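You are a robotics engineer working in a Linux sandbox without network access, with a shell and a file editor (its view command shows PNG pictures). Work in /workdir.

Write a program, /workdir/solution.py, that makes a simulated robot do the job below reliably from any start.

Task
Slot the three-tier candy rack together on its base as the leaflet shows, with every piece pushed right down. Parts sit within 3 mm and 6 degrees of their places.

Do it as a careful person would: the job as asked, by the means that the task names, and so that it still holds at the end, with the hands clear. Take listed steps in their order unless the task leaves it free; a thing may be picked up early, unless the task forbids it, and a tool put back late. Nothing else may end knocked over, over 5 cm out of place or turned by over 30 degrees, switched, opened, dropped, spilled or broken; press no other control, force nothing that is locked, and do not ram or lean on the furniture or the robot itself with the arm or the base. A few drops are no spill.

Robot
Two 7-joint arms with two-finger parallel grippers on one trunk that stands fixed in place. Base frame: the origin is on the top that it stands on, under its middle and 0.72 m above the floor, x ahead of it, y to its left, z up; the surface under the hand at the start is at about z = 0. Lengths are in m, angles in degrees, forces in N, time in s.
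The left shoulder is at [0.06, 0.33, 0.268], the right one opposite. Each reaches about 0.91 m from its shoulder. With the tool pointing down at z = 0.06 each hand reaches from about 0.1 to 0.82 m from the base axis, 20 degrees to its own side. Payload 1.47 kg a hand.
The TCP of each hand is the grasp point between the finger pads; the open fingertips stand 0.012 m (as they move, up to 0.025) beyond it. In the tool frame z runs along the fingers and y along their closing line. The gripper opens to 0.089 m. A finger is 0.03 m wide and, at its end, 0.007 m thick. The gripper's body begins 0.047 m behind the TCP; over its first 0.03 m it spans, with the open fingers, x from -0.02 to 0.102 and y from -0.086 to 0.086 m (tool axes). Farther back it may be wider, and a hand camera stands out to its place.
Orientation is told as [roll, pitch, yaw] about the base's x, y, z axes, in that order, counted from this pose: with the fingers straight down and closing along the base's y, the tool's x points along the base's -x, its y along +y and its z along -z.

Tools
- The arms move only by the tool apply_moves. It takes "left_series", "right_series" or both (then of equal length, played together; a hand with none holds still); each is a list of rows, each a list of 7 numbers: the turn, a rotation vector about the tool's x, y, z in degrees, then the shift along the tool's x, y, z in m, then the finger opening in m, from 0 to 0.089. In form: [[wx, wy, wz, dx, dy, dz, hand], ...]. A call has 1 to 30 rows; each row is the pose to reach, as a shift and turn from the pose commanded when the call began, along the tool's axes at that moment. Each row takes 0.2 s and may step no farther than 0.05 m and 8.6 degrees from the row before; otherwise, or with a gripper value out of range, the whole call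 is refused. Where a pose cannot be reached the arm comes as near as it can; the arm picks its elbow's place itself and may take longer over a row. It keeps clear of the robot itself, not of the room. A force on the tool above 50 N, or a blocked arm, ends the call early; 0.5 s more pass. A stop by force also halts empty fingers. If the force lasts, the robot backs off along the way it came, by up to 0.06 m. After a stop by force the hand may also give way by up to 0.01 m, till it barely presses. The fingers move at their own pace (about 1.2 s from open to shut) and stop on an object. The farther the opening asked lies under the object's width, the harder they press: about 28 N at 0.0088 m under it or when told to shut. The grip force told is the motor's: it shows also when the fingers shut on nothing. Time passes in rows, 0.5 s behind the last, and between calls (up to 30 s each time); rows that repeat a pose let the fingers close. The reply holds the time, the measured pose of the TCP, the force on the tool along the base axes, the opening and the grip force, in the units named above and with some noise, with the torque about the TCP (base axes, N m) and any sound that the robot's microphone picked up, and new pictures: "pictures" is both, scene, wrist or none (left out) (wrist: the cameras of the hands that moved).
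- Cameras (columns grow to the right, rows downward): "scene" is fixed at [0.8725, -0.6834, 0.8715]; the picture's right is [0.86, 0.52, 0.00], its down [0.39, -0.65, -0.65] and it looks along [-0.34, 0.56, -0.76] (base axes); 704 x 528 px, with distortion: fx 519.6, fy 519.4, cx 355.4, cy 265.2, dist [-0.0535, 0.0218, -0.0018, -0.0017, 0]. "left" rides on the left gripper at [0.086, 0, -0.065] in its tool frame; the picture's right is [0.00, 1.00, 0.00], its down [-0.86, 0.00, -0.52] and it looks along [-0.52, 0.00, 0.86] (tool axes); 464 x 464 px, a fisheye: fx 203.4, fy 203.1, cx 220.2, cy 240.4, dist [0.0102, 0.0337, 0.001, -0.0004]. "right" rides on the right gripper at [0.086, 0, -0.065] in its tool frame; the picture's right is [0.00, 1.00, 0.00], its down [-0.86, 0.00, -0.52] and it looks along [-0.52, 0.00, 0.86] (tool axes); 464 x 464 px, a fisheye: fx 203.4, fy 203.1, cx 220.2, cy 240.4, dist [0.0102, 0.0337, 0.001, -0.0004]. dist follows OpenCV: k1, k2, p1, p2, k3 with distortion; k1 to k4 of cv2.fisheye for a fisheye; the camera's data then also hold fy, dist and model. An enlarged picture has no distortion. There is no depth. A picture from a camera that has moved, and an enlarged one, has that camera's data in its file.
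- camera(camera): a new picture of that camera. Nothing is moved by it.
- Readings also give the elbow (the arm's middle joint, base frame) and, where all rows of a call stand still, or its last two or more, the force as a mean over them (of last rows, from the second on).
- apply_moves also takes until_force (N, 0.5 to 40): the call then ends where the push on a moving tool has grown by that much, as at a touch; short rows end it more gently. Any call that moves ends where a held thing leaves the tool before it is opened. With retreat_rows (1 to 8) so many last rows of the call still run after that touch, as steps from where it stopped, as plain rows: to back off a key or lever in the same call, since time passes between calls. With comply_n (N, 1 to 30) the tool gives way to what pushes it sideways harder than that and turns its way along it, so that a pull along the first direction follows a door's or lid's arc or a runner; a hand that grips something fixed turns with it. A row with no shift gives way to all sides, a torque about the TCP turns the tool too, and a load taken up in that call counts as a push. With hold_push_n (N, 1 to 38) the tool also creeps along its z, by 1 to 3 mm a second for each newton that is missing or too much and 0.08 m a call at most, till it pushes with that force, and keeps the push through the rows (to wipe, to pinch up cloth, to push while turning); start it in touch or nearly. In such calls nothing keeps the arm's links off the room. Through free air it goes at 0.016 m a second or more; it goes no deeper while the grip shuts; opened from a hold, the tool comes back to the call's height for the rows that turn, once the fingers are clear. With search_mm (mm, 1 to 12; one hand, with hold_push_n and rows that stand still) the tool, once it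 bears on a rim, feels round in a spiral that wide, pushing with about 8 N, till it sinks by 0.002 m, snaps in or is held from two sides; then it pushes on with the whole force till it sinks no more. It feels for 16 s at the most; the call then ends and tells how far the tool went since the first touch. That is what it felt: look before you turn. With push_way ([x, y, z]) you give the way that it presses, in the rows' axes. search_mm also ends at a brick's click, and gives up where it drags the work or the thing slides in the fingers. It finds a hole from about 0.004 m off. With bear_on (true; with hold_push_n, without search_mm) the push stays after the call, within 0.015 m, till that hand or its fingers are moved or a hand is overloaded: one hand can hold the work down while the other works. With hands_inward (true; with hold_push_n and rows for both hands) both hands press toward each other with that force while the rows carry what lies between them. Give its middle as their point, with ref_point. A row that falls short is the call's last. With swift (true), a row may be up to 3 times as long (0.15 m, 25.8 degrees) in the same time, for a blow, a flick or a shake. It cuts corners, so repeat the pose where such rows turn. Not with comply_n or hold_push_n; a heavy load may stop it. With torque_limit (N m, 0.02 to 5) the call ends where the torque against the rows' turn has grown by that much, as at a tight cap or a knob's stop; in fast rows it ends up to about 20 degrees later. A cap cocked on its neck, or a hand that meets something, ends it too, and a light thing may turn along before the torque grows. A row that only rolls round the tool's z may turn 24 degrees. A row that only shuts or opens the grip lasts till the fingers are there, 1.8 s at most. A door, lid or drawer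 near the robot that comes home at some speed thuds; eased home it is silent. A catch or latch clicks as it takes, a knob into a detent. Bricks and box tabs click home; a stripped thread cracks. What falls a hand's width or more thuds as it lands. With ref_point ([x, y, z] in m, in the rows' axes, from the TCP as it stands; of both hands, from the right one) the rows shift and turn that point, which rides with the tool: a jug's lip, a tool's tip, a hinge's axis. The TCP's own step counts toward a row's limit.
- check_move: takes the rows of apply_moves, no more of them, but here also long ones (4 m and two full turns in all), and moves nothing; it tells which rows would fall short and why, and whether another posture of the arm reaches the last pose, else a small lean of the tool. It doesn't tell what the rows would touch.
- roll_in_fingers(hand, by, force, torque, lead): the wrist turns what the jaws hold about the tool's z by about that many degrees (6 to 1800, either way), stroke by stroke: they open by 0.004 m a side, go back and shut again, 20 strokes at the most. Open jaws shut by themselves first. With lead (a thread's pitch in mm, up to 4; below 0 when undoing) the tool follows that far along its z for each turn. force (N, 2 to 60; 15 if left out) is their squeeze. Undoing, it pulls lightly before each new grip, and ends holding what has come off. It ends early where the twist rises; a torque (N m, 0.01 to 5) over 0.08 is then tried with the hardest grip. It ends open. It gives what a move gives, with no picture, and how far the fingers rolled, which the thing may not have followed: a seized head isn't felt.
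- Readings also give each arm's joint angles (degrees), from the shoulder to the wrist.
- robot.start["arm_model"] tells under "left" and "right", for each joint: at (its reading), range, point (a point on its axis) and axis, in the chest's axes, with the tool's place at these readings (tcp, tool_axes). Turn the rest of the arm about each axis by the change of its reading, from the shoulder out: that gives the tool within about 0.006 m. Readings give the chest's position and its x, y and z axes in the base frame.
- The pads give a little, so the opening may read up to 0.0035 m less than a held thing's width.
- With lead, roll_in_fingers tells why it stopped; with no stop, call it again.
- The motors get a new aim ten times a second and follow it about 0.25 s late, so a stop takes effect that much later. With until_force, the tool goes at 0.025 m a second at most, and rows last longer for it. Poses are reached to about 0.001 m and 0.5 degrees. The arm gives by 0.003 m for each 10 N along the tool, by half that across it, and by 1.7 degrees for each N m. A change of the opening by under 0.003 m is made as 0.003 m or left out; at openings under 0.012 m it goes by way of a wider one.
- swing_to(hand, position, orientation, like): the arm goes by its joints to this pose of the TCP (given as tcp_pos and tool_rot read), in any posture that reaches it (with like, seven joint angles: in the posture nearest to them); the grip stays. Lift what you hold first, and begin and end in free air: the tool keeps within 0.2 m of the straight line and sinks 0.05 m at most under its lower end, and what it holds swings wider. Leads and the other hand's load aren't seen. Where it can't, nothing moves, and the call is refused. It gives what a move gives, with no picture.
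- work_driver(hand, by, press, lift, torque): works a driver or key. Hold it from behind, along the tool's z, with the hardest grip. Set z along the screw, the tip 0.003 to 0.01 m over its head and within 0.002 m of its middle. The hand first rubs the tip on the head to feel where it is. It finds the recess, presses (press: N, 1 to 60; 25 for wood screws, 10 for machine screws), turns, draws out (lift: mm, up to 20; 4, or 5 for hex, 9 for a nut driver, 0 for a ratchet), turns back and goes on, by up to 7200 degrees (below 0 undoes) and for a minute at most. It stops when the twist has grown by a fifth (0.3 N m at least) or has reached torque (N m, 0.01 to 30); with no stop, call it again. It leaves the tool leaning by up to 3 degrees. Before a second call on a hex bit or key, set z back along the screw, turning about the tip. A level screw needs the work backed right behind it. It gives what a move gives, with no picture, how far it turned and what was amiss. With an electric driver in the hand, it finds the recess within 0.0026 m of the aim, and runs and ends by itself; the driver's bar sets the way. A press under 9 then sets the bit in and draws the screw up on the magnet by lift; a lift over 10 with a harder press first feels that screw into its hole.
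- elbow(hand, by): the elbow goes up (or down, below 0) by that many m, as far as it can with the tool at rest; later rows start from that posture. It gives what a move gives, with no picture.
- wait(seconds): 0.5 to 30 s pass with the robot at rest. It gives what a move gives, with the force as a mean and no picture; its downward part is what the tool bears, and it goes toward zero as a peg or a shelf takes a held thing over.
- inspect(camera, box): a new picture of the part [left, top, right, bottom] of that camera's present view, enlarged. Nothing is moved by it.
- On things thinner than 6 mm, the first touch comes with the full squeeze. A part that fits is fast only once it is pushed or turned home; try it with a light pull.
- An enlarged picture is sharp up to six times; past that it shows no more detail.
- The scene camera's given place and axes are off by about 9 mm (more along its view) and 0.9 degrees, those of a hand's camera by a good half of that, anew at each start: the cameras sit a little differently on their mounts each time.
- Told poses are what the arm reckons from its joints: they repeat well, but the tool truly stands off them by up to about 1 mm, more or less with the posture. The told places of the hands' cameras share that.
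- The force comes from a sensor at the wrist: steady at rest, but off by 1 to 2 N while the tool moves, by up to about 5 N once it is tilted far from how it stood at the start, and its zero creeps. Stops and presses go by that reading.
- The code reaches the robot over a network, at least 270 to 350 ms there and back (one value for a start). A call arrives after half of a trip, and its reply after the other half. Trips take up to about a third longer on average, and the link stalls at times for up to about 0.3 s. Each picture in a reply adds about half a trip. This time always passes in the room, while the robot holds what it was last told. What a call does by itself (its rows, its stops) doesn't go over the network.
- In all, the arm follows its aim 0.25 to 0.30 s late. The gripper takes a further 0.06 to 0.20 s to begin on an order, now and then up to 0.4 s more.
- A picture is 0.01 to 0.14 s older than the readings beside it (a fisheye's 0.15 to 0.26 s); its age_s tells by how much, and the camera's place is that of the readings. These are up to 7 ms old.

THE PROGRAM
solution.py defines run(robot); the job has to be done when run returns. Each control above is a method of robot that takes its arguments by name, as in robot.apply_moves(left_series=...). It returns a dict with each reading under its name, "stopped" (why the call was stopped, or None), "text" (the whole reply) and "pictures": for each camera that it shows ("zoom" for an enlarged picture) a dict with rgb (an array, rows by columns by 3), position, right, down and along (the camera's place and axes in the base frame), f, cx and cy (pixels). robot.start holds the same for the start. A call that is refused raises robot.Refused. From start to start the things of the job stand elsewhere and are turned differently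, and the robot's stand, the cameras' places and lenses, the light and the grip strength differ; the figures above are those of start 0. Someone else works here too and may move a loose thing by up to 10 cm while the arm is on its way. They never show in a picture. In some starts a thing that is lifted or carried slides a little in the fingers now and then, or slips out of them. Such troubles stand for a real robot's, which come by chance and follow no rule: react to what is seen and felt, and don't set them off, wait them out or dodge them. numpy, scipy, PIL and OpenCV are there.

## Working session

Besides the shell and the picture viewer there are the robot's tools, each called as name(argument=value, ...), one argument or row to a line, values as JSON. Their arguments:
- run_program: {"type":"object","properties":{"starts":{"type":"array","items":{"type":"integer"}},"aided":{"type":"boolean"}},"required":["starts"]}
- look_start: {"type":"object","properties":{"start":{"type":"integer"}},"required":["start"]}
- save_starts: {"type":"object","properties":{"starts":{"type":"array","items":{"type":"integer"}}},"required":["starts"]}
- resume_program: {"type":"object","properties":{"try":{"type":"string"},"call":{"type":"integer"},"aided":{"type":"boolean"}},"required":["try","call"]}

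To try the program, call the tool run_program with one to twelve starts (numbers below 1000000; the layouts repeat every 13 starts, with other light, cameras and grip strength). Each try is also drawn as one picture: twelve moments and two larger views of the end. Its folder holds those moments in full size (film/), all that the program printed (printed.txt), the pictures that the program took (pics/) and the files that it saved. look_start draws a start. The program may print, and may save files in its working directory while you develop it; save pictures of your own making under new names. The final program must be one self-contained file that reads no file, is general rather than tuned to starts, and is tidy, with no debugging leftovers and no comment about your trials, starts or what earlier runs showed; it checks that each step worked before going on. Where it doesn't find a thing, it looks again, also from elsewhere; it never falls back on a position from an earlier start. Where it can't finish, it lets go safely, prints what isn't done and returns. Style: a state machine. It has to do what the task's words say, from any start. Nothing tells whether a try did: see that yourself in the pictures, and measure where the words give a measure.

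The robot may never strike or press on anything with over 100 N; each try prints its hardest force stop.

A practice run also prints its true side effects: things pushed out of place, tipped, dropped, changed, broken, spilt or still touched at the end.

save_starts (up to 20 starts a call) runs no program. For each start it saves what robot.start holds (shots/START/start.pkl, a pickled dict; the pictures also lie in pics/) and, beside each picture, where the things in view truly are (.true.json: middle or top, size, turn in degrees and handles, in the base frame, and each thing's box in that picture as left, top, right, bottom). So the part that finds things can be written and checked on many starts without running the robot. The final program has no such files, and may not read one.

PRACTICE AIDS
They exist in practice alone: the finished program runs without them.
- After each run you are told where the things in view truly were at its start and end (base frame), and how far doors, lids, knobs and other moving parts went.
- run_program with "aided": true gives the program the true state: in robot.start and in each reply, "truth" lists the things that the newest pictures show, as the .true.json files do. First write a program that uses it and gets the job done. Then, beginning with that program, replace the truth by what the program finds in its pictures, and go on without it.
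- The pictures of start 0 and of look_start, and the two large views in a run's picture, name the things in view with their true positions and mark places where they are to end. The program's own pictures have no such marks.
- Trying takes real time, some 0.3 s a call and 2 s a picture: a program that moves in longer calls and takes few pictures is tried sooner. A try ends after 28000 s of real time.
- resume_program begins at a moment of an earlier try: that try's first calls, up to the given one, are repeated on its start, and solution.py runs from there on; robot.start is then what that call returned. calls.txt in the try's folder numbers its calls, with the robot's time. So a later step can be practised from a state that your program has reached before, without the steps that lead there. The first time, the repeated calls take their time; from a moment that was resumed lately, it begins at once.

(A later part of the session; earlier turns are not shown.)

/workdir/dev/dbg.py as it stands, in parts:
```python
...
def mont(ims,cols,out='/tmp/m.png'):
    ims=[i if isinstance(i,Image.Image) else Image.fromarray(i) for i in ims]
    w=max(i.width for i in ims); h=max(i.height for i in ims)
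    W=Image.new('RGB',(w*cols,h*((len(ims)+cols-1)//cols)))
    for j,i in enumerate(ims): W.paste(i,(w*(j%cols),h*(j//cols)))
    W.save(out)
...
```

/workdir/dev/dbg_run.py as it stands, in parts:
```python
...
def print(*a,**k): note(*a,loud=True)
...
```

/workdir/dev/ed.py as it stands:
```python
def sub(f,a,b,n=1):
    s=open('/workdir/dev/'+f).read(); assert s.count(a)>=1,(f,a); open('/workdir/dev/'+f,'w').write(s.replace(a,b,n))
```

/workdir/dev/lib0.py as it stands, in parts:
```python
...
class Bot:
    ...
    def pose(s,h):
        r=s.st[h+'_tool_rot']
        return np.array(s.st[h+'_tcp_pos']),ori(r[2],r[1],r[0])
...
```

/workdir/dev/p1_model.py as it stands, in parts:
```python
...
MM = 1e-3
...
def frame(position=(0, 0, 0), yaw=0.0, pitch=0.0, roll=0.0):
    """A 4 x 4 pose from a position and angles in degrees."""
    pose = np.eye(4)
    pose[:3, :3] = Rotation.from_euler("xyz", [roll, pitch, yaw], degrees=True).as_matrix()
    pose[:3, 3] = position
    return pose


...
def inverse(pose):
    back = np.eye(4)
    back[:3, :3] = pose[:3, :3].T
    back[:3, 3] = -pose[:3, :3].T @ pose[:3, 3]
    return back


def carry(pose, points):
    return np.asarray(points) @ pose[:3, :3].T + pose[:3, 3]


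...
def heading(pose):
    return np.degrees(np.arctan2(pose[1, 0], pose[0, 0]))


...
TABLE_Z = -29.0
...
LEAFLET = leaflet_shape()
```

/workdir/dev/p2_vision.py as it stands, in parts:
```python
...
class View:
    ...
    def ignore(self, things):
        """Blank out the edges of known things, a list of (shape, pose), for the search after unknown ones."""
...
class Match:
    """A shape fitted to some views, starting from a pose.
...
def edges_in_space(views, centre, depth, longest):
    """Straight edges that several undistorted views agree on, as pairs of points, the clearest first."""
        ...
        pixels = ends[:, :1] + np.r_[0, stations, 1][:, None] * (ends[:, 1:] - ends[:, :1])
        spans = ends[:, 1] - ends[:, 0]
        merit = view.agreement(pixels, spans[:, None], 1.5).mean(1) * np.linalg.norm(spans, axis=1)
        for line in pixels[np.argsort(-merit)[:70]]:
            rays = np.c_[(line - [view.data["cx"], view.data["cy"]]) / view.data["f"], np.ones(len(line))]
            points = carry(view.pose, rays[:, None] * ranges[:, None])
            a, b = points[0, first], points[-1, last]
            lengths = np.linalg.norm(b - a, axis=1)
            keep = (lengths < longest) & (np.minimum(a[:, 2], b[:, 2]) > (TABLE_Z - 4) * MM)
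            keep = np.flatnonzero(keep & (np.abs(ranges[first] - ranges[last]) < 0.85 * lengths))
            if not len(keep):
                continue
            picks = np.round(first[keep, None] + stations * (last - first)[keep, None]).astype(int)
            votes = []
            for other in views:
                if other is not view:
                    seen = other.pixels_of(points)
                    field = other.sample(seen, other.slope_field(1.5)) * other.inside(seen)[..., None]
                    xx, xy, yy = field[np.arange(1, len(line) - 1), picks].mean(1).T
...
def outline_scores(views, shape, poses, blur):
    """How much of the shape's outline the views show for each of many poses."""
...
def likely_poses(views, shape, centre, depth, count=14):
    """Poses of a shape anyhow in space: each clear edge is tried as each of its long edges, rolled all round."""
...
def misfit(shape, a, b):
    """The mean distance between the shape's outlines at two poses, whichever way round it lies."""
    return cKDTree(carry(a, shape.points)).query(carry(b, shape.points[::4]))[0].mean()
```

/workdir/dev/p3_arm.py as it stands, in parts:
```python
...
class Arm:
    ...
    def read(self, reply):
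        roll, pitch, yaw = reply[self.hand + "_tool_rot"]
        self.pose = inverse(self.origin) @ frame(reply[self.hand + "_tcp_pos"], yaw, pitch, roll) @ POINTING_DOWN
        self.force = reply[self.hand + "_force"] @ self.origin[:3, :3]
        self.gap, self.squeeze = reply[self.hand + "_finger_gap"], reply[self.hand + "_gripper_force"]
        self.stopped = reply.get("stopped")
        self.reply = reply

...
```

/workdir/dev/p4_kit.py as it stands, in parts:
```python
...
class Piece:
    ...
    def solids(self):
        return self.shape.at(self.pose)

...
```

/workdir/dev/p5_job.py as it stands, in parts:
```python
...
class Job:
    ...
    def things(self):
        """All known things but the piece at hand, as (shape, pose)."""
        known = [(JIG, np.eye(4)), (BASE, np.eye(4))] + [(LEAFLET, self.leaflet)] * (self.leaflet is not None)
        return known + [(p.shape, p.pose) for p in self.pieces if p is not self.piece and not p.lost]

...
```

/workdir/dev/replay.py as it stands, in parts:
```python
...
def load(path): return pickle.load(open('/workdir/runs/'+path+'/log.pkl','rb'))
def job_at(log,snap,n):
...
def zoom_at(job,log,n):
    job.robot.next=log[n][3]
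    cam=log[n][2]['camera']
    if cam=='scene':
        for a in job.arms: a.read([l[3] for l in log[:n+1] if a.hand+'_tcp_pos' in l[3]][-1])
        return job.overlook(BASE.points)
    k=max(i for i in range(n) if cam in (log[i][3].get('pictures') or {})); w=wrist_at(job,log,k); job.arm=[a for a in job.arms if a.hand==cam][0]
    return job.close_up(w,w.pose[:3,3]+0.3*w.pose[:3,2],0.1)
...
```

```bash
cd /workdir/dev && cat build.sh dbg_run.py x1.py x2.py ed.py replay.py dbg.py; ls ../runs | tail -30
```

```text
#!/bin/bash
cd /workdir/dev
P="p1_model.py p2_vision.py p3_arm.py p4_kit.py p5_job.py"
if [ "$1" = final ]; then cat $P > ../solution.py; else cat $P dbg_run.py $1 > ../solution.py; fi
python -c "import ast;ast.parse(open('/workdir/solution.py').read())" && wc -l ../solution.py


# ======== debugging wrapper (not part of the final program)
import pickle, time, traceback, sys
np.set_printoptions(precision=1,suppress=True,linewidth=200)
NOTES=[]; HOOK=[None]; DROP=[None]; SETUP=[]; print_=print
class Halt(Exception): pass
def note(*a,loud=False):
    t=' '.join(str(x) for x in a); NOTES.append(t)
    if loud: print_(t)
def print(*a,**k): note(*a,loud=True)
class Proxy:
    def __init__(s,robot):
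        s._r=robot; s.Refused=robot.Refused; s.log=[]; s.truth=robot.start.get('truth'); s.clock=0; s.tag=''
        s.start={k:v for k,v in robot.start.items() if k!='truth'}; s.log.append(('start','',{},dict(robot.start)))
    def __getattr__(s,name):
        def call(**kw):
            if DROP[0] and name=='apply_moves':
                rep=DROP[0](kw)
                if rep: return rep
            return s.raw(name,**kw)
        return call
    def raw(s,name,**kw):
        try: rep=getattr(s._r,name)(**kw)
        except s.Refused as e: note('   REFUSED',name,s.tag,str(e)[:200],loud=True); raise
        s.log.append((name,s.tag,kw,dict(rep))); s.truth=rep.get('truth',s.truth); s.clock=rep.get('clock',s.clock)
        odd=[l for l in rep['text'].split('\n') if any(w in l for w in('sound','heard','out of reach','thud','microphone','left the tool','short by'))]
        if odd and name!='check_move': note('   TEXT',len(s.log)-1,s.tag,odd[0][:150],loud='left the tool' in odd[0])
        if HOOK[0]: HOOK[0]()
        return {k:v for k,v in rep.items() if k!='truth'}
def true_jig(truth):
    b=[t for t in truth if t['name']=='candy rack base'][0]; psi=round((b['yaw']-90)/45)*45
    return frame((0.535,-0.055,0.029)) if psi==0 else frame((0.4812,0.0066,0.029),psi)
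TNAME={'side':'side','two-slot shelf':'shelf','one-slot shelf':'shelf','lip':'lip','header':'header','divider':'divider','leaflet':'leaflet'}
def centre_of(shape): return np.array({'side':(0,0,55),'lip':(0,0,37.5),'header':(0,0,56),'divider':(0,0,9),'leaflet':(0,96,100)}.get(shape.name,(0,0,-4.5)))*MM
def run(robot):
    px=Proxy(robot); job=Job(px); T=true_jig(px.truth) if px.truth else None; states=[]; known=[dict(t) for t in px.truth or []]; measures=[]
    px.T=T; px.first=px.truth
    def nearest(shape,pose):
        if T is None: return None,None
        c=carry(pose,centre_of(shape)); ts=[t for t in px.truth or [] if TNAME[shape.name] in t['name']]
        if not ts: return None,None
        t=min(ts,key=lambda t:np.linalg.norm(carry(inverse(T),t['centre'])-c)); return t,(carry(inverse(T),t['centre'])-c)
    def err(shape,pose):
        t,d=nearest(shape,pose); return ' true-est %s tilt %s'%(d/MM,t['tilt']) if t else ''
    def hook():
        st=px.tag.split(' ')[0]
        if px.truth and st in('find','approach','calibrate','survey','register','grasp','search','scout','inspect') and not any(a.grip for a in job.arms):
            for t in px.truth:
                ks=[k for k in known if k['name']==t['name']]; d=min([np.linalg.norm(np.array(k['centre'])-t['centre']) for k in ks] or [0])
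                done=any(q.done and TNAME[q.shape.name] in t['name'] and np.linalg.norm(carry(T@q.goal,centre_of(q.shape))-t['centre'])<0.0025 for q in job.pieces)
                if d>0.003 and not done: note('   MOVED',len(px.log)-1,px.tag,t['name'],'to',carry(inverse(T),t['centre'])/MM,round(t['yaw']-heading(T)),t['tilt'],'by',round(d*1000),loud=True)
                if d>0.003 or not ks: known.append(dict(t))
    HOOK[0]=hook
    def gr(g): return None if g is None else (g.pose,g.ways,g.width/MM,(g.opening-g.width)/2/MM,g.cost,g.final,g.flush)
    def snapshot():
        p,a=job.piece,job.arm
        return dict(piece=job.pieces.index(p) if p else None,hand=a.hand if a else None,drift=job.drift,grip=gr(job.grip),scene=job.scene.pose,
                    holds={x.hand:(gr(x.grip),x.slip.copy()) for x in job.arms},leaflet=job.leaflet,way=job.way,direct=job.direct,
                    loose=[q.loose for q in job.pieces],lost=[q.lost for q in job.pieces],
                    poses=[q.pose for q in job.pieces],goals=[q.goal for q in job.pieces],done=[q.done for q in job.pieces],cal={x.hand:(x.mount,x.origin) for x in job.arms})
    def angles(p): return Rotation.from_matrix(p[:3,:3]).as_euler('xyz',degrees=True).round()
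    def wrapstate(name):
        f=getattr(job,name)
        def g():
            px.tag=name+' '+(job.piece.name if job.piece else ''); n0=len(px.log); t0=time.process_time(); before=snapshot()
            try: return f()
            finally:
                p,a=job.piece,job.arm; msg=''
                if a is not None:
                    if name=='calibrate': msg='%s mount %s'%(a.hand,as_nudge(inverse(CAMERA_MOUNT)@a.mount).round(2).tolist())+(' jig err %s'%as_nudge(inverse(T)@a.origin).round(2).tolist() if T is not None else '')
                    elif name=='scout': msg='leaflet '+('%s %s'%(job.leaflet[:3,3]/MM,angles(job.leaflet))+err(LEAFLET,job.leaflet) if job.leaflet is not None else 'NONE')
                    elif p is not None and name in('find','approach','search','hand_over','put_down'):
                        g_=job.grip; msg='%s %s %s %s'%(a.hand[0],p.pose[:3,3]/MM,angles(p.pose),'LOST' if p.lost else 'loose'*p.loose)+err(p.shape,p.pose)
                        if g_ in p.kind.grips and name!='search': msg+=' grip %d w%d %s'%(p.kind.grips.index(g_),g_.width/MM,'direct' if job.direct else 'INDIRECT')
                    elif p is not None and a.grip: msg='at %s F %s'%(as_nudge(inverse(p.goal)@job.drift@a.pose@a.hold),a.force)+err(p.shape,job.drift@a.pose@a.hold)
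                    elif p is not None and name=='release': msg=err(p.shape,p.goal)
                note(n0,px.tag,px.clock,msg,'cpu %.1f'%(time.process_time()-t0),loud=name in LOUD)
                states.append(dict(name=name,n0=n0,n1=len(px.log),before=before,**snapshot()))
        setattr(job,name,g)
    for f in SETUP: f(job,px)
    for n in STATES:
        if hasattr(job,n): wrapstate(n)
    m0=job.measure
    def measure(*a,**k):
        measures.append(dict(n=len(px.log)-1,**snapshot())); r=m0(*a,**k)
        note('      measure',len(px.log)-1,'slip',job.arm.slip,'drift',as_nudge(inverse(job.arm.pose)@job.drift@job.arm.pose),'q %.2f'%r); return r
    job.measure=measure
    M0=Match.__init__
    def minit(s,*a,**k):
        M0(s,*a,**k)
        if px.tag.split(' ')[0] not in('survey','calibrate','search','register','scout'): note('      match',s.shape.name,s.change,'err',s.errors,'sup %.2f slots %.2f seen %.2f'%(s.support,s.slots,s.seen))
    Match.__init__=minit
    try: job.run()
    except Halt as e: note('halt',e,loud=True)
    except Exception: note(traceback.format_exc(),loud=True)
    finally:
        Match.__init__=M0
        if T is not None and all(p.done for p in job.pieces):
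            es=[nearest(p.shape,p.goal) for p in job.pieces]
            note('TRUE worst %.1f mm, tilt %s, clock %d'%(max(np.abs(d).max()/MM if t else 99 for t,d in es),max(t['tilt'] if t else 99 for t,d in es),px.clock),loud=True)
        pickle.dump((px.log,states,measures),open('log.pkl','wb')); open('notes.txt','w').write('\n'.join(NOTES)+'\n')
STATES='survey calibrate scout register choose find search approach grasp lift hand_over put_down transport align insert release recover inspect give_up finish'.split()
LOUD=['search','hand_over','put_down']
def seed_of(px): return int(px.start['pictures']['scene']['rgb'].astype(np.int64).sum())
def drops(choose):
    """choose(rng,job) -> {piece name: rows of carrying after which the fingers are opened}"""
    def setup(job,px):
        plan=choose(np.random.default_rng(seed_of(px)),job)
        def hook(kw):
            p=job.piece
            if p is None or p.name not in plan or px.tag.split(' ')[0] not in('lift','transport','align') or not job.arm.grip: return None
            key=job.arm.hand+'_series'; rows=kw.get(key)
            if rows is None: return None
            if plan[p.name]>=len(rows): plan[p.name]-=len(rows); return None
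            k=plan.pop(p.name); shut=rows[0][6]
            px.raw('apply_moves',**{key:[r if i<k else r[:6]+[job.arm.grip.width+0.014] for i,r in enumerate(rows[:k+4])]},pictures='none')
            rep=px.raw('apply_moves',**{key:[[0]*6+[shut]]},pictures='none'); rep['stopped']='dropped on purpose'
            note('   DROP',len(px.log)-1,px.tag,'tool at',carry(inverse(job.arm.origin),rep[job.arm.hand+'_tcp_pos'])/MM,loud=True)
            return rep
        DROP[0]=hook
    SETUP.append(setup)
def skip_failures():
    def setup(job,px):
        def g():
            p=job.piece; note('   FAILED',p.name if p else None,loud=True)
            if p is None or p.shape in (SIDE,SHELF,TOP_SHELF): raise Halt()
            for a in job.arms:
                if a.grip: raise Halt()
            if not p.lost: raise Halt()
            p.done=True; p.pose=moved(p.pose,z=-0.4); job.piece=None
            return job.choose
        job.give_up=g
    SETUP.append(setup)
def halt_when(test):
    def setup(job,px):
        f=job.choose
        def g():
            if test(job): raise Halt()
            return f()
        job.choose=g
    SETUP.append(setup)
drops(lambda rng,job:{'left side':int(rng.integers(14,26))})
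halt_when(lambda job:job.pieces[0].done)
LOUD+=['scout']
drops(lambda rng,job:{p.name:int(rng.integers(8,36)) for p in job.pieces if rng.random()<(0.12 if p.shape is SIDE else 0.5 if p.shape is HEADER else 0.28)})
skip_failures()
LOUD[:]=['scout']
def sub(f,a,b,n=1):
    s=open('/workdir/dev/'+f).read(); assert s.count(a)>=1,(f,a); open('/workdir/dev/'+f,'w').write(s.replace(a,b,n))
# offline helpers: rebuild views from a debug log
for f in 'p1_model p2_vision p3_arm p4_kit p5_job dbg'.split(): exec(compile(open('/workdir/dev/%s.py'%f).read(),'/workdir/dev/%s.py'%f,'exec'))
class FakeRobot:
    class Refused(Exception): pass
    def __init__(s,start): s.start=start; s.next=None
    def inspect(s,**k): return s.next
def load(path): return pickle.load(open('/workdir/runs/'+path+'/log.pkl','rb'))
def job_at(log,snap,n):
    job=Job(FakeRobot(log[0][3]))
    for a in job.arms:
        a.rebase(snap['cal'][a.hand][1]); a.mount=snap['cal'][a.hand][0]
        a.read([l[3] for l in log[:n+1] if a.hand+'_tcp_pos' in l[3]][-1]); a.aim=a.pose
        if a.hand==snap['hand']: job.arm=a
    for p,a,b,c in zip(job.pieces,snap['poses'],snap['goals'],snap['done']): p.pose,p.goal,p.done=a,b,c
    p=job.piece=job.pieces[snap['piece']] if snap['piece'] is not None else None
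    job.drift,job.scene.pose=snap['drift'],snap['scene']
    if 'holds' in snap:
        for q,a,b in zip(job.pieces,snap['loose'],snap['lost']): q.loose,q.lost=a,b
        job.leaflet,job.way,job.direct=snap['leaflet'],snap['way'],snap['direct']
        mk=lambda g: None if g is None else Grip(*g)
        job.grip=mk(snap['grip'])
        for a in job.arms: a.grip,a.slip=mk(snap['holds'][a.hand][0]),snap['holds'][a.hand][1].copy(); a.shape=p.shape if p else None
    elif p is not None and snap['grip'] is not None:
        job.grip=job.arm.grip=Grip(snap['grip'],[-EZ],6,8,0,True,False); job.arm.slip=snap['slip'].copy(); job.arm.shape=p.shape
    return job
def state_at(states,n): return [s for s in states if s['n0']<=n<s['n1']][-1]
def wrist_at(job,log,n):
    h=[h for h in log[n][3]['pictures'] if h in('left','right')][0]; a=[a for a in job.arms if a.hand==h][0]; a.read(log[n][3]); return a.view(log[n][3]['pictures'][h])
def zoom_at(job,log,n):
    job.robot.next=log[n][3]
    cam=log[n][2]['camera']
    if cam=='scene':
        for a in job.arms: a.read([l[3] for l in log[:n+1] if a.hand+'_tcp_pos' in l[3]][-1])
        return job.overlook(BASE.points)
    k=max(i for i in range(n) if cam in (log[i][3].get('pictures') or {})); w=wrist_at(job,log,k); job.arm=[a for a in job.arms if a.hand==cam][0]
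    return job.close_up(w,w.pose[:3,3]+0.3*w.pose[:3,2],0.1)
def remeasure(log,m):
    job=job_at(log,m,m['n']); w=wrist_at(job,log,m['n']); job.robot.next=log[m['n']+1][3]; job.quality=job.measure(w); return job
def shots(run):
    out={}
    for k,d in pickle.load(open('/workdir/runs/%s/shots.pkl'%run,'rb')).items():
        v=View.__new__(View); v.__dict__=d; v.novel=np.ones((*v.image.shape[:2],1),np.float32); v.hiders=[]; out[k]=v
    return out
import pickle, glob, sys, time
from PIL import Image, ImageDraw
np.set_printoptions(precision=2,suppress=True,linewidth=170)
def mont(ims,cols,out='/tmp/m.png'):
    ims=[i if isinstance(i,Image.Image) else Image.fromarray(i) for i in ims]
    w=max(i.width for i in ims); h=max(i.height for i in ims)
    W=Image.new('RGB',(w*cols,h*((len(ims)+cols-1)//cols)))
    for j,i in enumerate(ims): W.paste(i,(w*(j%cols),h*(j//cols)))
    W.save(out)
def draw(ss,x,k=2,crop=None,text=''):
    v=ss[0].view
    im=Image.fromarray(cv2.resize(v.data['rgb'],None,fx=k,fy=k,interpolation=cv2.INTER_CUBIC)); d=ImageDraw.Draw(im)
    for s in ss:
        if s.view is not v: continue
        s.choose(x); s.search(1.5)
        if not len(s.points): continue
        ok=(s.weight>0.15*s.share)&(np.abs(s.misses(x))<0.8)
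        for p,o in zip((s.pixels+.5)*k-.5,ok): d.rectangle([p[0]-.4,p[1]-.4,p[0]+.6,p[1]+.6],fill=(0,255,255) if o else (255,0,0))
    if crop: im=im.crop([c*k for c in crop])
    ImageDraw.Draw(im).text((3,3),text,fill='yellow')
    return im
def toolpose(r,h):
    a=r[h+'_tool_rot']; return tool(r[h+'_tcp_pos'],0)*1 if 0 else frame(r[h+'_tcp_pos'],a[2],a[1],a[0])@POINTING_DOWN
def load8(path='../runs/008_start0/log.pkl'):
    L=pickle.load(open(path,'rb')); out=[]; st={}
    for t,r in L:
        st.update({k:v for k,v in r.items() if k!='pictures'})
        if r.get('pictures'):
            h,p=list(r['pictures'].items())[0]; v=View(p); v.tag=t; v.hand=h; v.tool=toolpose(st,h); v.gap=st[h+'_finger_gap']; v.hiders=[(v.tool,gripper_boxes(v.gap))]; v.truth=st.get('truth'); out.append(v)
    return out
MOUNT=np.eye(4); _a=np.radians(31.2)
MOUNT[:3,:3]=np.array([[0,1,0],[-np.cos(_a),0,-np.sin(_a)],[-np.sin(_a),0,np.cos(_a)]]).T; MOUNT[:3,3]=(0.086,0,-0.065)
def P(u,v,z,yaw): return frame((u*MM,v*MM,z*MM),yaw)
def load8c():
    V=load8(); cal=pickle.load(open('cal8.pkl','rb')); J0=frame((0.535,-0.055,0.029))
    for v in V:
        x,off=cal[v.hand]; v.told[:3,3]-=off; v.pose=v.told@nudge(x[:6]); v.J=J0@nudge(x[6:]); v.tool=v.told@inverse(MOUNT); v.hiders=[(v.tool,gripper_boxes(v.gap))]
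    return V
def wire(im,view,pose,boxes,k=1,col='red'):
    d=ImageDraw.Draw(im)
    for b in boxes:
        for ax in range(3):
            for i in (0,1):
                for j in (0,1):
                    o=[a for a in range(3) if a!=ax]; p=np.zeros((12,3)); p[:,ax]=np.linspace(b[0,ax],b[1,ax],12); p[:,o[0]]=b[i,o[0]]; p[:,o[1]]=b[j,o[1]]
                    q=carry(inverse(view.pose)@pose,p)
                    if (q[:,2]>0.005).all(): d.line([tuple(x) for x in (view.project(q)+.5)*k-.5],fill=col)
    return im
def big(view,k=1): return Image.fromarray(cv2.resize(view.data['rgb'],None,fx=k,fy=k,interpolation=cv2.INTER_CUBIC))
def ortho(v,z,xr,yr,s=2.0,st=20):
    X,Y=np.meshgrid(np.arange(*xr,1/s),np.arange(*yr,1/s)); P=np.dstack([X,Y,0*X+z])*MM
    im=Image.fromarray(cv2.remap(v.data['rgb'],v.project(carry(inverse(v.pose),P)).astype(np.float32),None,cv2.INTER_CUBIC)); d=ImageDraw.Draw(im)
    for t in range(-1000,1000,st):
        x=(t-xr[0])*s; y=(t-yr[0])*s
        d.text((x+2,2),str(t),fill='blue'); d.text((2,y),str(t),fill='blue')
        for t2 in range(-1000,1000,st): y2=(t2-yr[0])*s; d.rectangle([x-1,y2-1,x,y2],fill='blue')
    return im
013_start13
013_start14
013_start2
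013_start4
013_start5
013_start6
013_start7
013_start9
014_start0
014_start1
014_start8
014_start9
015_start0
016_start0
017_start0
017_start1
017_start8
017_start9
018_start15
018_start16
018_start17
018_start18
018_start19
018_start20
018_start21
018_start22
018_start23
018_start24
018_start25
018_start26
```

```bash
cd /workdir/dev; ls ../shots; ls ../runs/018_start18
```

```text
0
1
10
11
12
13
14
15
16
17
18
19
2
20
21
22
23
24
25
3
34
35
4
47
48
5
6
60
61
7
73
8
9
calls.txt
film
film.png
log.pkl
notes.txt
pics
printed.txt
solution.py
```

View /workdir/start0/pics/000_scene.png

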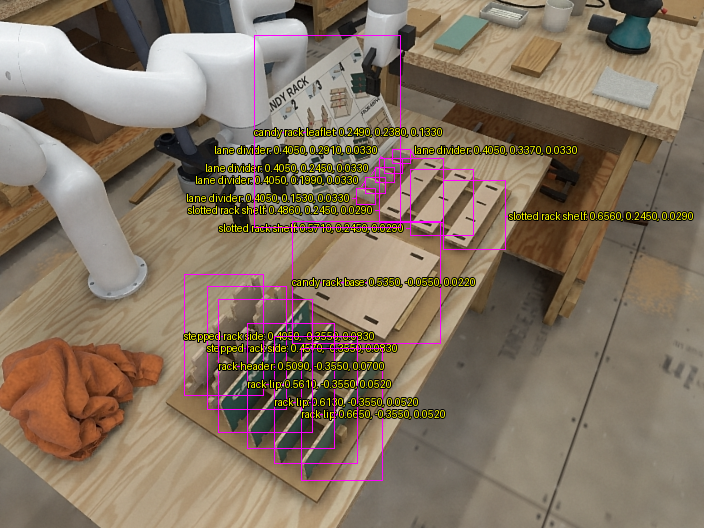

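```bash
cd /workdir/dev && cat > t20.py <<'E'
exec(open('replay.py').read())
out={}
for run in sys.argv[1:]:
    log,states,ms=load(run)
    st=[s for s in states if s['name']=='scout'][-1]
    job=job_at(log,st,st['n0']-1); job.piece=None; job.leaflet=None
    views=[zoom_at(job,log,n) for n in range(st['n0'],st['n1']) if log[n][0]=='inspect']
    tr=[t for t in log[0][3]['truth'] if 'leaflet' in t['name']]
    print(run,len(views),[ (v.pose[:3,3]/MM).round() for v in views],tr and (carry(inverse(job.arms[0].origin),tr[0]['centre'])/MM).round())
    out[run]=[v.data['rgb'] for v in views]
ims=[]
for r,v in out.items(): ims+=[cv2.resize(i,(300,300)) for i in v]+[np.zeros((300,300,3),np.uint8)]*(4-len(v))
mont(ims,4)
E
python t20.py 018_start15 018_start18 018_start19 018_start20 018_start21
```

```text
018_start15 4 [array([-135.,   15.,  389.]), array([-114.,  117.,  503.]), array([ 67.,  39., 501.]), array([107.,  47., 369.])] [-328.  347.  105.]
018_start18 4 [array([-144.,   23.,  385.]), array([-124.,  121.,  496.]), array([ 55.,  43., 497.]), array([ 94.,  51., 369.])] [-298.  355.  103.]
018_start19 4 [array([-143.,   24.,  388.]), array([-123.,  122.,  497.]), array([ 57.,  46., 499.]), array([ 96.,  52., 369.])] []
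018_start20 4 [array([-143.,   15.,  390.]), array([-123.,  116.,  502.]), array([ 59.,  38., 503.]), array([ 99.,  45., 372.])] [-357.  345.  104.]
018_start21 4 [array([-137.,   29.,  391.]), array([-119.,  130.,  500.]), array([ 62.,  53., 500.]), array([100.,  60., 372.])] [-270.  402.   66.]
```

View /tmp/m.png

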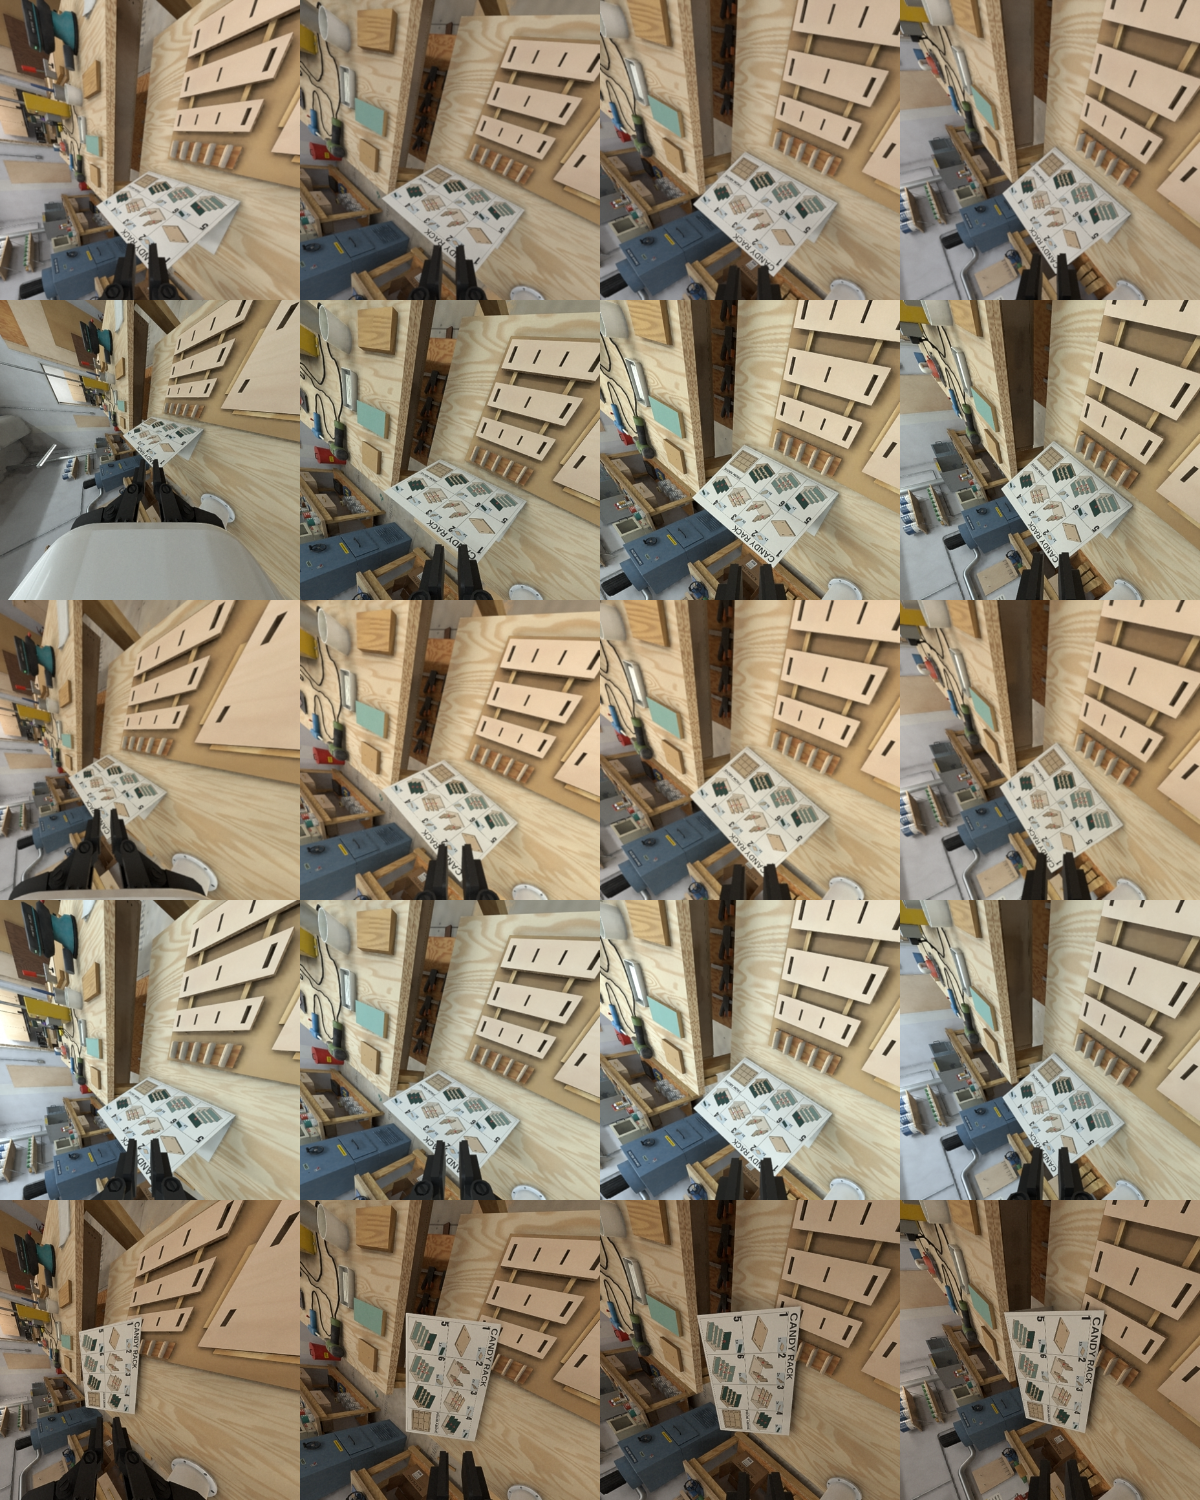

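```bash
cd /workdir/dev && cat > t21.py <<'E'
exec(open('replay.py').read())
import os
def scout_views(run):
    log,states,ms=load(run)
    st=[s for s in states if s['name']=='scout'][-1]
    job=job_at(log,st,st['n0']-1); job.piece=None; job.leaflet=None
    views=[zoom_at(job,log,n) for n in range(st['n0'],st['n1']) if log[n][0]=='inspect']
    tr=[t for l in log[:st['n1']] for t in l[3].get('truth',[]) if 'leaflet' in t['name']][-1]
    return job,views,tr
def ang(p): return Rotation.from_matrix(p[:3,:3]).as_euler('xyz',degrees=True).round()
if __name__=='__main__':
  T={}
  for k in range(15,27):
    run='018_start%d'%k
    job,views,tr=scout_views(run); o=job.arms[0].origin
    c=carry(inverse(o),tr['centre']); yaw=tr['yaw']-heading(o)
    if k==21: g=[frame(np.array((-309,528,161))*MM,-163,0,-90)]
    elif k==22: g=[frame(np.array((-220,599,118))*MM,-98,34,-5)]
    else: g=[frame(c*[1,1,0]+[0,0,-0.028],90+d)@frame((0,-y,0)) for y in (0.09,0.1,0.11) for d in range(-15,16,5)]
    m=max((Match(views,LEAFLET,x,(10,10,10,4,4,4),job.solids(),reaches=(14,10,6,4,2.5,1.5)) for x in g),key=lambda m:m.support)
    for v in views: v.ignore(job.things())
    E=edges_in_space(views,np.array([-0.2,0.4,0.1]),0.3,0.435)
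    pts=carry(m.pose,LEAFLET.points); tree=cKDTree(pts)
    on=[(i,round(max(tree.query(a)[0],tree.query(b)[0])*1000),round(np.linalg.norm(a-b)*1000)) for i,(a,b) in enumerate(E) if max(tree.query(a)[0],tree.query(b)[0],tree.query((a+b)/2)[0])<0.015]
    print(k,(m.pose[:3,3]/MM).round(),ang(m.pose),'sup %.2f seen %.2f'%(m.support,m.seen),'tr',(c/MM).round(),round(yaw),tr['tilt'],'f',[round(v.data['f']) for v in views],len(E),on[:6])
    T[run]=m.pose
  pickle.dump(T,open('leaf_true.pkl','wb'))
E
python t21.py
```

```text
15 [-233.  349.  -28.] [ 0. -0. 91.] sup 0.83 seen 0.62 tr [-328.  347.  105.] 91 0 f [204, 212, 270, 233] 277 [(3, 2, 280), (5, 5, 363), (6, 6, 251), (7, 10, 302), (10, 8, 280), (23, 6, 261)]
16 [-211.  329.  -27.] [ 0. -0. 88.] sup 0.95 seen 0.58 tr [-308.  332.  104.] 88 0 f [140, 206, 108] 209 [(2, 5, 301), (3, 9, 427), (7, 9, 292), (9, 8, 159), (29, 14, 143), (37, 7, 168)]
17 [-210.  348.  -27.] [ 0. -0. 90.] sup 0.91 seen 0.62 tr [-304.  346.  106.] 90 0 f [108, 201, 108] 209 [(2, 12, 405), (4, 9, 288), (6, 12, 305), (9, 7, 202), (12, 6, 153), (16, 6, 156)]
18 [-203.  359.  -30.] [ 1. -0. 91.] sup 0.85 seen 0.62 tr [-298.  355.  103.] 92 0 f [108, 201, 259, 223] 278 [(0, 8, 320), (1, 4, 320), (2, 2, 416), (5, 5, 264), (6, 9, 230), (11, 7, 242)]
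19 [-245.  340.  -28.] [ 0. -0. 79.] sup 0.81 seen 0.60 tr [-339.  356.  105.] 79 0 f [141, 205, 261, 227] 278 [(2, 8, 338), (5, 7, 314), (8, 6, 265), (12, 4, 186), (15, 4, 124), (17, 6, 199)]
20 [-261.  344.  -28.] [ 0. -0. 88.] sup 0.88 seen 0.60 tr [-357.  345.  104.] 88 0 f [201, 208, 266, 231] 277 [(2, 7, 419), (3, 3, 236), (6, 4, 368), (25, 10, 222), (27, 5, 191), (33, 5, 169)]
21 [-307.  529.  162.] [ -91.    0. -163.] sup 0.93 seen 0.61 tr [-270.  402.   66.] 197 92 f [143, 205, 263, 228] 278 [(0, 9, 416), (2, 8, 282), (3, 5, 299), (4, 14, 301), (5, 5, 264), (10, 4, 303)]
22 [-220.  600.  117.] [ -5.  34. -98.] sup 0.88 seen 0.65 tr [-124.  517.  220.] -98 34 f [141, 204, 259, 226] 275 [(0, 4, 363), (1, 3, 246), (2, 5, 397), (3, 6, 250), (4, 7, 286), (5, 8, 211)]
23 [-195.  298.  -28.] [ 0. -0. 91.] sup 0.96 seen 0.54 tr [-291.  295.  104.] 91 0 f [108, 204, 108] 209 [(5, 7, 412), (6, 2, 301), (8, 1, 303), (9, 5, 303), (10, 11, 234), (42, 7, 50)]
24 [-256.  332.  -29.] [ 0. -0. 79.] sup 0.84 seen 0.59 tr [-348.  349.  103.] 80 0 f [143, 205, 262, 228] 273 [(2, 11, 355), (3, 5, 239), (4, 14, 233), (5, 13, 312), (9, 6, 185), (19, 6, 177)]
25 [-197.  310.  -27.] [ 0. -0. 90.] sup 0.96 seen 0.55 tr [-295.  309.  104.] 90 0 f [108, 198, 108] 209 [(8, 14, 432), (11, 4, 142), (17, 3, 280), (18, 7, 92), (38, 4, 114), (43, 4, 133)]
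26 [-190.  295.  -28.] [ 0. -0. 90.] sup 0.95 seen 0.55 tr [-285.  294.  105.] 90 0 f [108, 202, 108] 209 [(0, 10, 427), (6, 8, 202), (7, 1, 303), (8, 13, 260), (14, 3, 303), (16, 14, 200)]
```

```bash
cd /workdir/dev && cat > t22.py <<'E'
exec(open('t21.py').read().split("if __name__")[0])
T=pickle.load(open('leaf_true.pkl','rb'))
for k in (15,18,19,20,21,24):
    run='018_start%d'%k
    job,views,tr=scout_views(run)
    for v in views: v.ignore(job.things())
    t0=time.time();G=likely_poses(views,LEAFLET,np.array([-0.2,0.4,0.1]),0.3)
    print(k,'true score %.1f'%outline_scores(views,LEAFLET,T[run][None],3.0)[0],'t %.1f'%(time.time()-t0))
    for g in G[:7]:
        m=Match(views,LEAFLET,g,(10,10,10,4,4,4),job.solids(),reaches=(10,6,4,2.5,1.5))
        print('   sc %.1f mis %.0f -> mis %.0f sup %.2f seen %.2f'%(outline_scores(views,LEAFLET,g[None],3.0)[0],misfit(LEAFLET,g,T[run])/MM,misfit(LEAFLET,m.pose,T[run])/MM,m.support,m.seen),(g[:3,3]/MM).round(),ang(g))
E
python t22.py
```

```text
15 true score 58.0 t 6.1
   sc 63.4 mis 764 -> mis 768 sup 0.36 seen 0.72 [-142. 1422.   44.] [104. -12. -37.]
   sc 61.2 mis 573 -> mis 577 sup 0.33 seen 0.43 [-406. 1027.  175.] [-72. -15. -42.]
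   sc 60.0 mis 861 -> mis 859 sup 0.40 seen 0.35 [-280. 1346.  189.] [-17. -11. -60.]
   sc 59.5 mis 728 -> mis 729 sup 0.41 seen 0.46 [-184. 1166.  129.] [ 133.  -10. -148.]
   sc 59.1 mis 750 -> mis 752 sup 0.36 seen 0.52 [ -79. 1238.  114.] [ 126.  -16. -118.]
   sc 59.0 mis 648 -> mis 646 sup 0.35 seen 0.42 [-383. 1192.   -0.] [78. 10. 91.]
   sc 59.0 mis 853 -> mis 861 sup 0.35 seen 0.34 [-283. 1341.  173.] [-12. -11. -60.]
18 true score 53.0 t 6.6
   sc 60.3 mis 707 -> mis 706 sup 0.41 seen 0.23 [-177. 1362.   68.] [113. -17. -59.]
   sc 59.6 mis 865 -> mis 864 sup 0.39 seen 0.25 [-277. 1366.  180.] [-17. -12. -61.]
   sc 58.3 mis 684 -> mis 676 sup 0.40 seen 0.47 [-334. 1175.    3.] [ 95.  12. 132.]
   sc 58.2 mis 815 -> mis 820 sup 0.45 seen 0.30 [-128. 1483.  313.] [-89.  12. 119.]
   sc 57.9 mis 707 -> mis 705 sup 0.38 seen 0.21 [-444. 1221.  113.] [126.  14. 120.]
   sc 57.8 mis 733 -> mis 728 sup 0.38 seen 0.50 [-103. 1400.   57.] [107. -14. -40.]
   sc 57.6 mis 798 -> mis 801 sup 0.44 seen 0.27 [-157. 1466.  310.] [-99.  12. 119.]
19 true score 55.8 t 7.3
   sc 66.2 mis 750 -> mis 752 sup 0.35 seen 0.31 [-457. 1333.  129.] [-53.  -7. -92.]
   sc 65.6 mis 752 -> mis 750 sup 0.38 seen 0.32 [-459. 1337.  155.] [-58.  -7. -92.]
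   sc 63.8 mis 754 -> mis 752 sup 0.31 seen 0.21 [-155. 1329.  169.] [-64.   7.  88.]
   sc 63.4 mis 753 -> mis 754 sup 0.34 seen 0.81 [-160. 1420.   41.] [105. -15. -33.]
   sc 63.0 mis 755 -> mis 761 sup 0.30 seen 0.30 [-155. 1329.  169.] [-74.   7.  88.]
   sc 62.5 mis 692 -> mis 690 sup 0.33 seen 0.30 [-455. 1278.  163.] [-57.  -7. -93.]
   sc 62.0 mis 559 -> mis 562 sup 0.28 seen 0.42 [-413. 1040.  172.] [-71. -16. -46.]
20 true score 54.1 t 6.8
   sc 64.6 mis 868 -> mis 865 sup 0.37 seen 0.30 [-152. 1413.  155.] [-72.   3.  82.]
   sc 64.4 mis 683 -> mis 684 sup 0.40 seen 0.31 [-380. 1230.   -6.] [78. 10. 91.]
   sc 64.3 mis 876 -> mis 876 sup 0.50 seen 0.41 [-454. 1456.  148.] [-59.  -3. -98.]
   sc 64.1 mis 869 -> mis 866 sup 0.48 seen 0.33 [-152. 1413.  155.] [-62.   3.  82.]
   sc 63.1 mis 875 -> mis 878 sup 0.40 seen 0.33 [-395. 1437.  -28.] [83.  3. 82.]
   sc 63.0 mis 908 -> mis 909 sup 0.37 seen 0.31 [-290. 1390.  182.] [-18.  -9. -58.]
   sc 62.8 mis 868 -> mis 867 sup 0.33 seen 0.40 [-152. 1413.  155.] [-67.   3.  82.]
21 true score 55.6 t 6.8
   sc 64.0 mis 814 -> mis 810 sup 0.52 seen 0.41 [-450. 1489.  137.] [-60.  -4. -97.]
   sc 63.3 mis 515 -> mis 513 sup 0.36 seen 0.26 [-414. 1057.  166.] [-73. -14. -41.]
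   sc 63.1 mis 769 -> mis 763 sup 0.56 seen 0.43 [-453. 1448.  147.] [-58.  -3. -99.]
   sc 62.5 mis 761 -> mis 764 sup 0.44 seen 0.37 [-152. 1400.  158.] [-73.   3.  81.]
   sc 62.2 mis 811 -> mis 812 sup 0.53 seen 0.33 [-147. 1452.  141.] [-62.   4.  83.]
   sc 62.2 mis 762 -> mis 757 sup 0.39 seen 0.31 [-152. 1400.  158.] [-68.   3.  81.]
   sc 61.9 mis 764 -> mis 762 sup 0.52 seen 0.38 [-152. 1400.  158.] [-63.   3.  81.]
24 true score 53.3 t 6.9
   sc 60.8 mis 872 -> mis 872 sup 0.47 seen 0.41 [-435. 1464.  135.] [ -57.   -3. -101.]
   sc 59.8 mis 863 -> mis 864 sup 0.37 seen 0.37 [-137. 1406.  153.] [-69.   3.  79.]
   sc 59.3 mis 863 -> mis 865 sup 0.38 seen 0.44 [-137. 1406.  153.] [-74.   3.  79.]
   sc 58.8 mis 864 -> mis 866 sup 0.47 seen 0.44 [-137. 1406.  153.] [-64.   3.  79.]
   sc 58.4 mis 745 -> mis 740 sup 0.41 seen 0.47 [-423. 1293.   -7.] [78. 13. 76.]
   sc 57.6 mis 920 -> mis 920 sup 0.45 seen 0.37 [-143. 1463.  139.] [-63.   2.  80.]
   sc 56.8 mis 627 -> mis 624 sup 0.36 seen 0.32 [-381. 1176.    2.] [78. 10. 91.]
```

```bash
cd /workdir/dev && python - <<'E'
from ed import sub
sub('p2_vision.py',"""            keep = (lengths < longest) & (np.minimum(a[:, 2], b[:, 2]) > (TABLE_Z - 4) * MM)
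""","""            keep = (lengths < longest) & (np.minimum(a[:, 2], b[:, 2]) > (TABLE_Z - 4) * MM)
            keep &= np.linalg.norm((a + b) / 2 - centre, axis=1) < 1.2 * depth
""")
E
cat > t22.py <<'E'
exec(open('t21.py').read().split("if __name__")[0])
T=pickle.load(open('leaf_true.pkl','rb'))
for k in range(15,27):
    run='018_start%d'%k
    job,views,tr=scout_views(run)
    for v in views: v.ignore(job.things())
    t0=time.time();G=likely_poses(views,LEAFLET,np.array([-0.25,0.38,0.1]),0.3)
    ms=[Match(views,LEAFLET,g,(10,10,10,4,4,4),job.solids(),reaches=(10,6,4,2.5,1.5)) for g in G]
    ms.sort(key=lambda m:-m.support*m.seen)
    print(k,' | '.join('mis %.0f sup %.2f seen %.2f'%(misfit(LEAFLET,m.pose,T[run])/MM,m.support,m.seen) for m in ms[:2]+[x for x in ms if misfit(LEAFLET,x.pose,T[run])>0.004][:2]))
E
python t22.py; grep -h REFUSED ../runs/018_*/notes.txt | cut -c1-260 | sort | uniq -c | sort -rn | head
```

```text
15 mis 0 sup 0.83 seen 0.62 | mis 0 sup 0.83 seen 0.62 | mis 60 sup 0.56 seen 0.90 | mis 60 sup 0.54 seen 0.90
16 mis 0 sup 0.94 seen 0.58 | mis 0 sup 0.94 seen 0.58 | mis 37 sup 0.94 seen 0.54 | mis 74 sup 0.58 seen 0.79
17 mis 0 sup 0.91 seen 0.62 | mis 0 sup 0.91 seen 0.62 | mis 60 sup 0.72 seen 0.73 | mis 37 sup 0.92 seen 0.54
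18 mis 61 sup 0.67 seen 0.90 | mis 61 sup 0.66 seen 0.90 | mis 61 sup 0.67 seen 0.90 | mis 61 sup 0.66 seen 0.90
19 mis 0 sup 0.81 seen 0.60 | mis 0 sup 0.80 seen 0.60 | mis 64 sup 0.50 seen 0.87 | mis 61 sup 0.51 seen 0.85
20 mis 0 sup 0.88 seen 0.60 | mis 0 sup 0.88 seen 0.60 | mis 60 sup 0.61 seen 0.86 | mis 61 sup 0.60 seen 0.87
21 mis 61 sup 0.69 seen 0.90 | mis 60 sup 0.65 seen 0.90 | mis 61 sup 0.69 seen 0.90 | mis 60 sup 0.65 seen 0.90
22 mis 0 sup 0.88 seen 0.65 | mis 0 sup 0.88 seen 0.65 | mis 8 sup 0.68 seen 0.67 | mis 7 sup 0.77 seen 0.58
23 mis 0 sup 0.96 seen 0.54 | mis 0 sup 0.96 seen 0.54 | mis 74 sup 0.60 seen 0.73 | mis 73 sup 0.64 seen 0.67
24 mis 0 sup 0.83 seen 0.59 | mis 0 sup 0.83 seen 0.59 | mis 61 sup 0.53 seen 0.84 | mis 65 sup 0.51 seen 0.85
25 mis 0 sup 0.96 seen 0.55 | mis 0 sup 0.96 seen 0.55 | mis 62 sup 0.65 seen 0.63 | mis 320 sup 0.76 seen 0.47
26 mis 0 sup 0.95 seen 0.55 | mis 0 sup 0.95 seen 0.55 | mis 37 sup 0.95 seen 0.54 | mis 6 sup 0.87 seen 0.55
     16    REFUSED swing_to search header it found no way there; nothing moved
      3    REFUSED swing_to search shelf 2 it found no way there; nothing moved
      1    REFUSED swing_to find header it found no way there; nothing moved
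```

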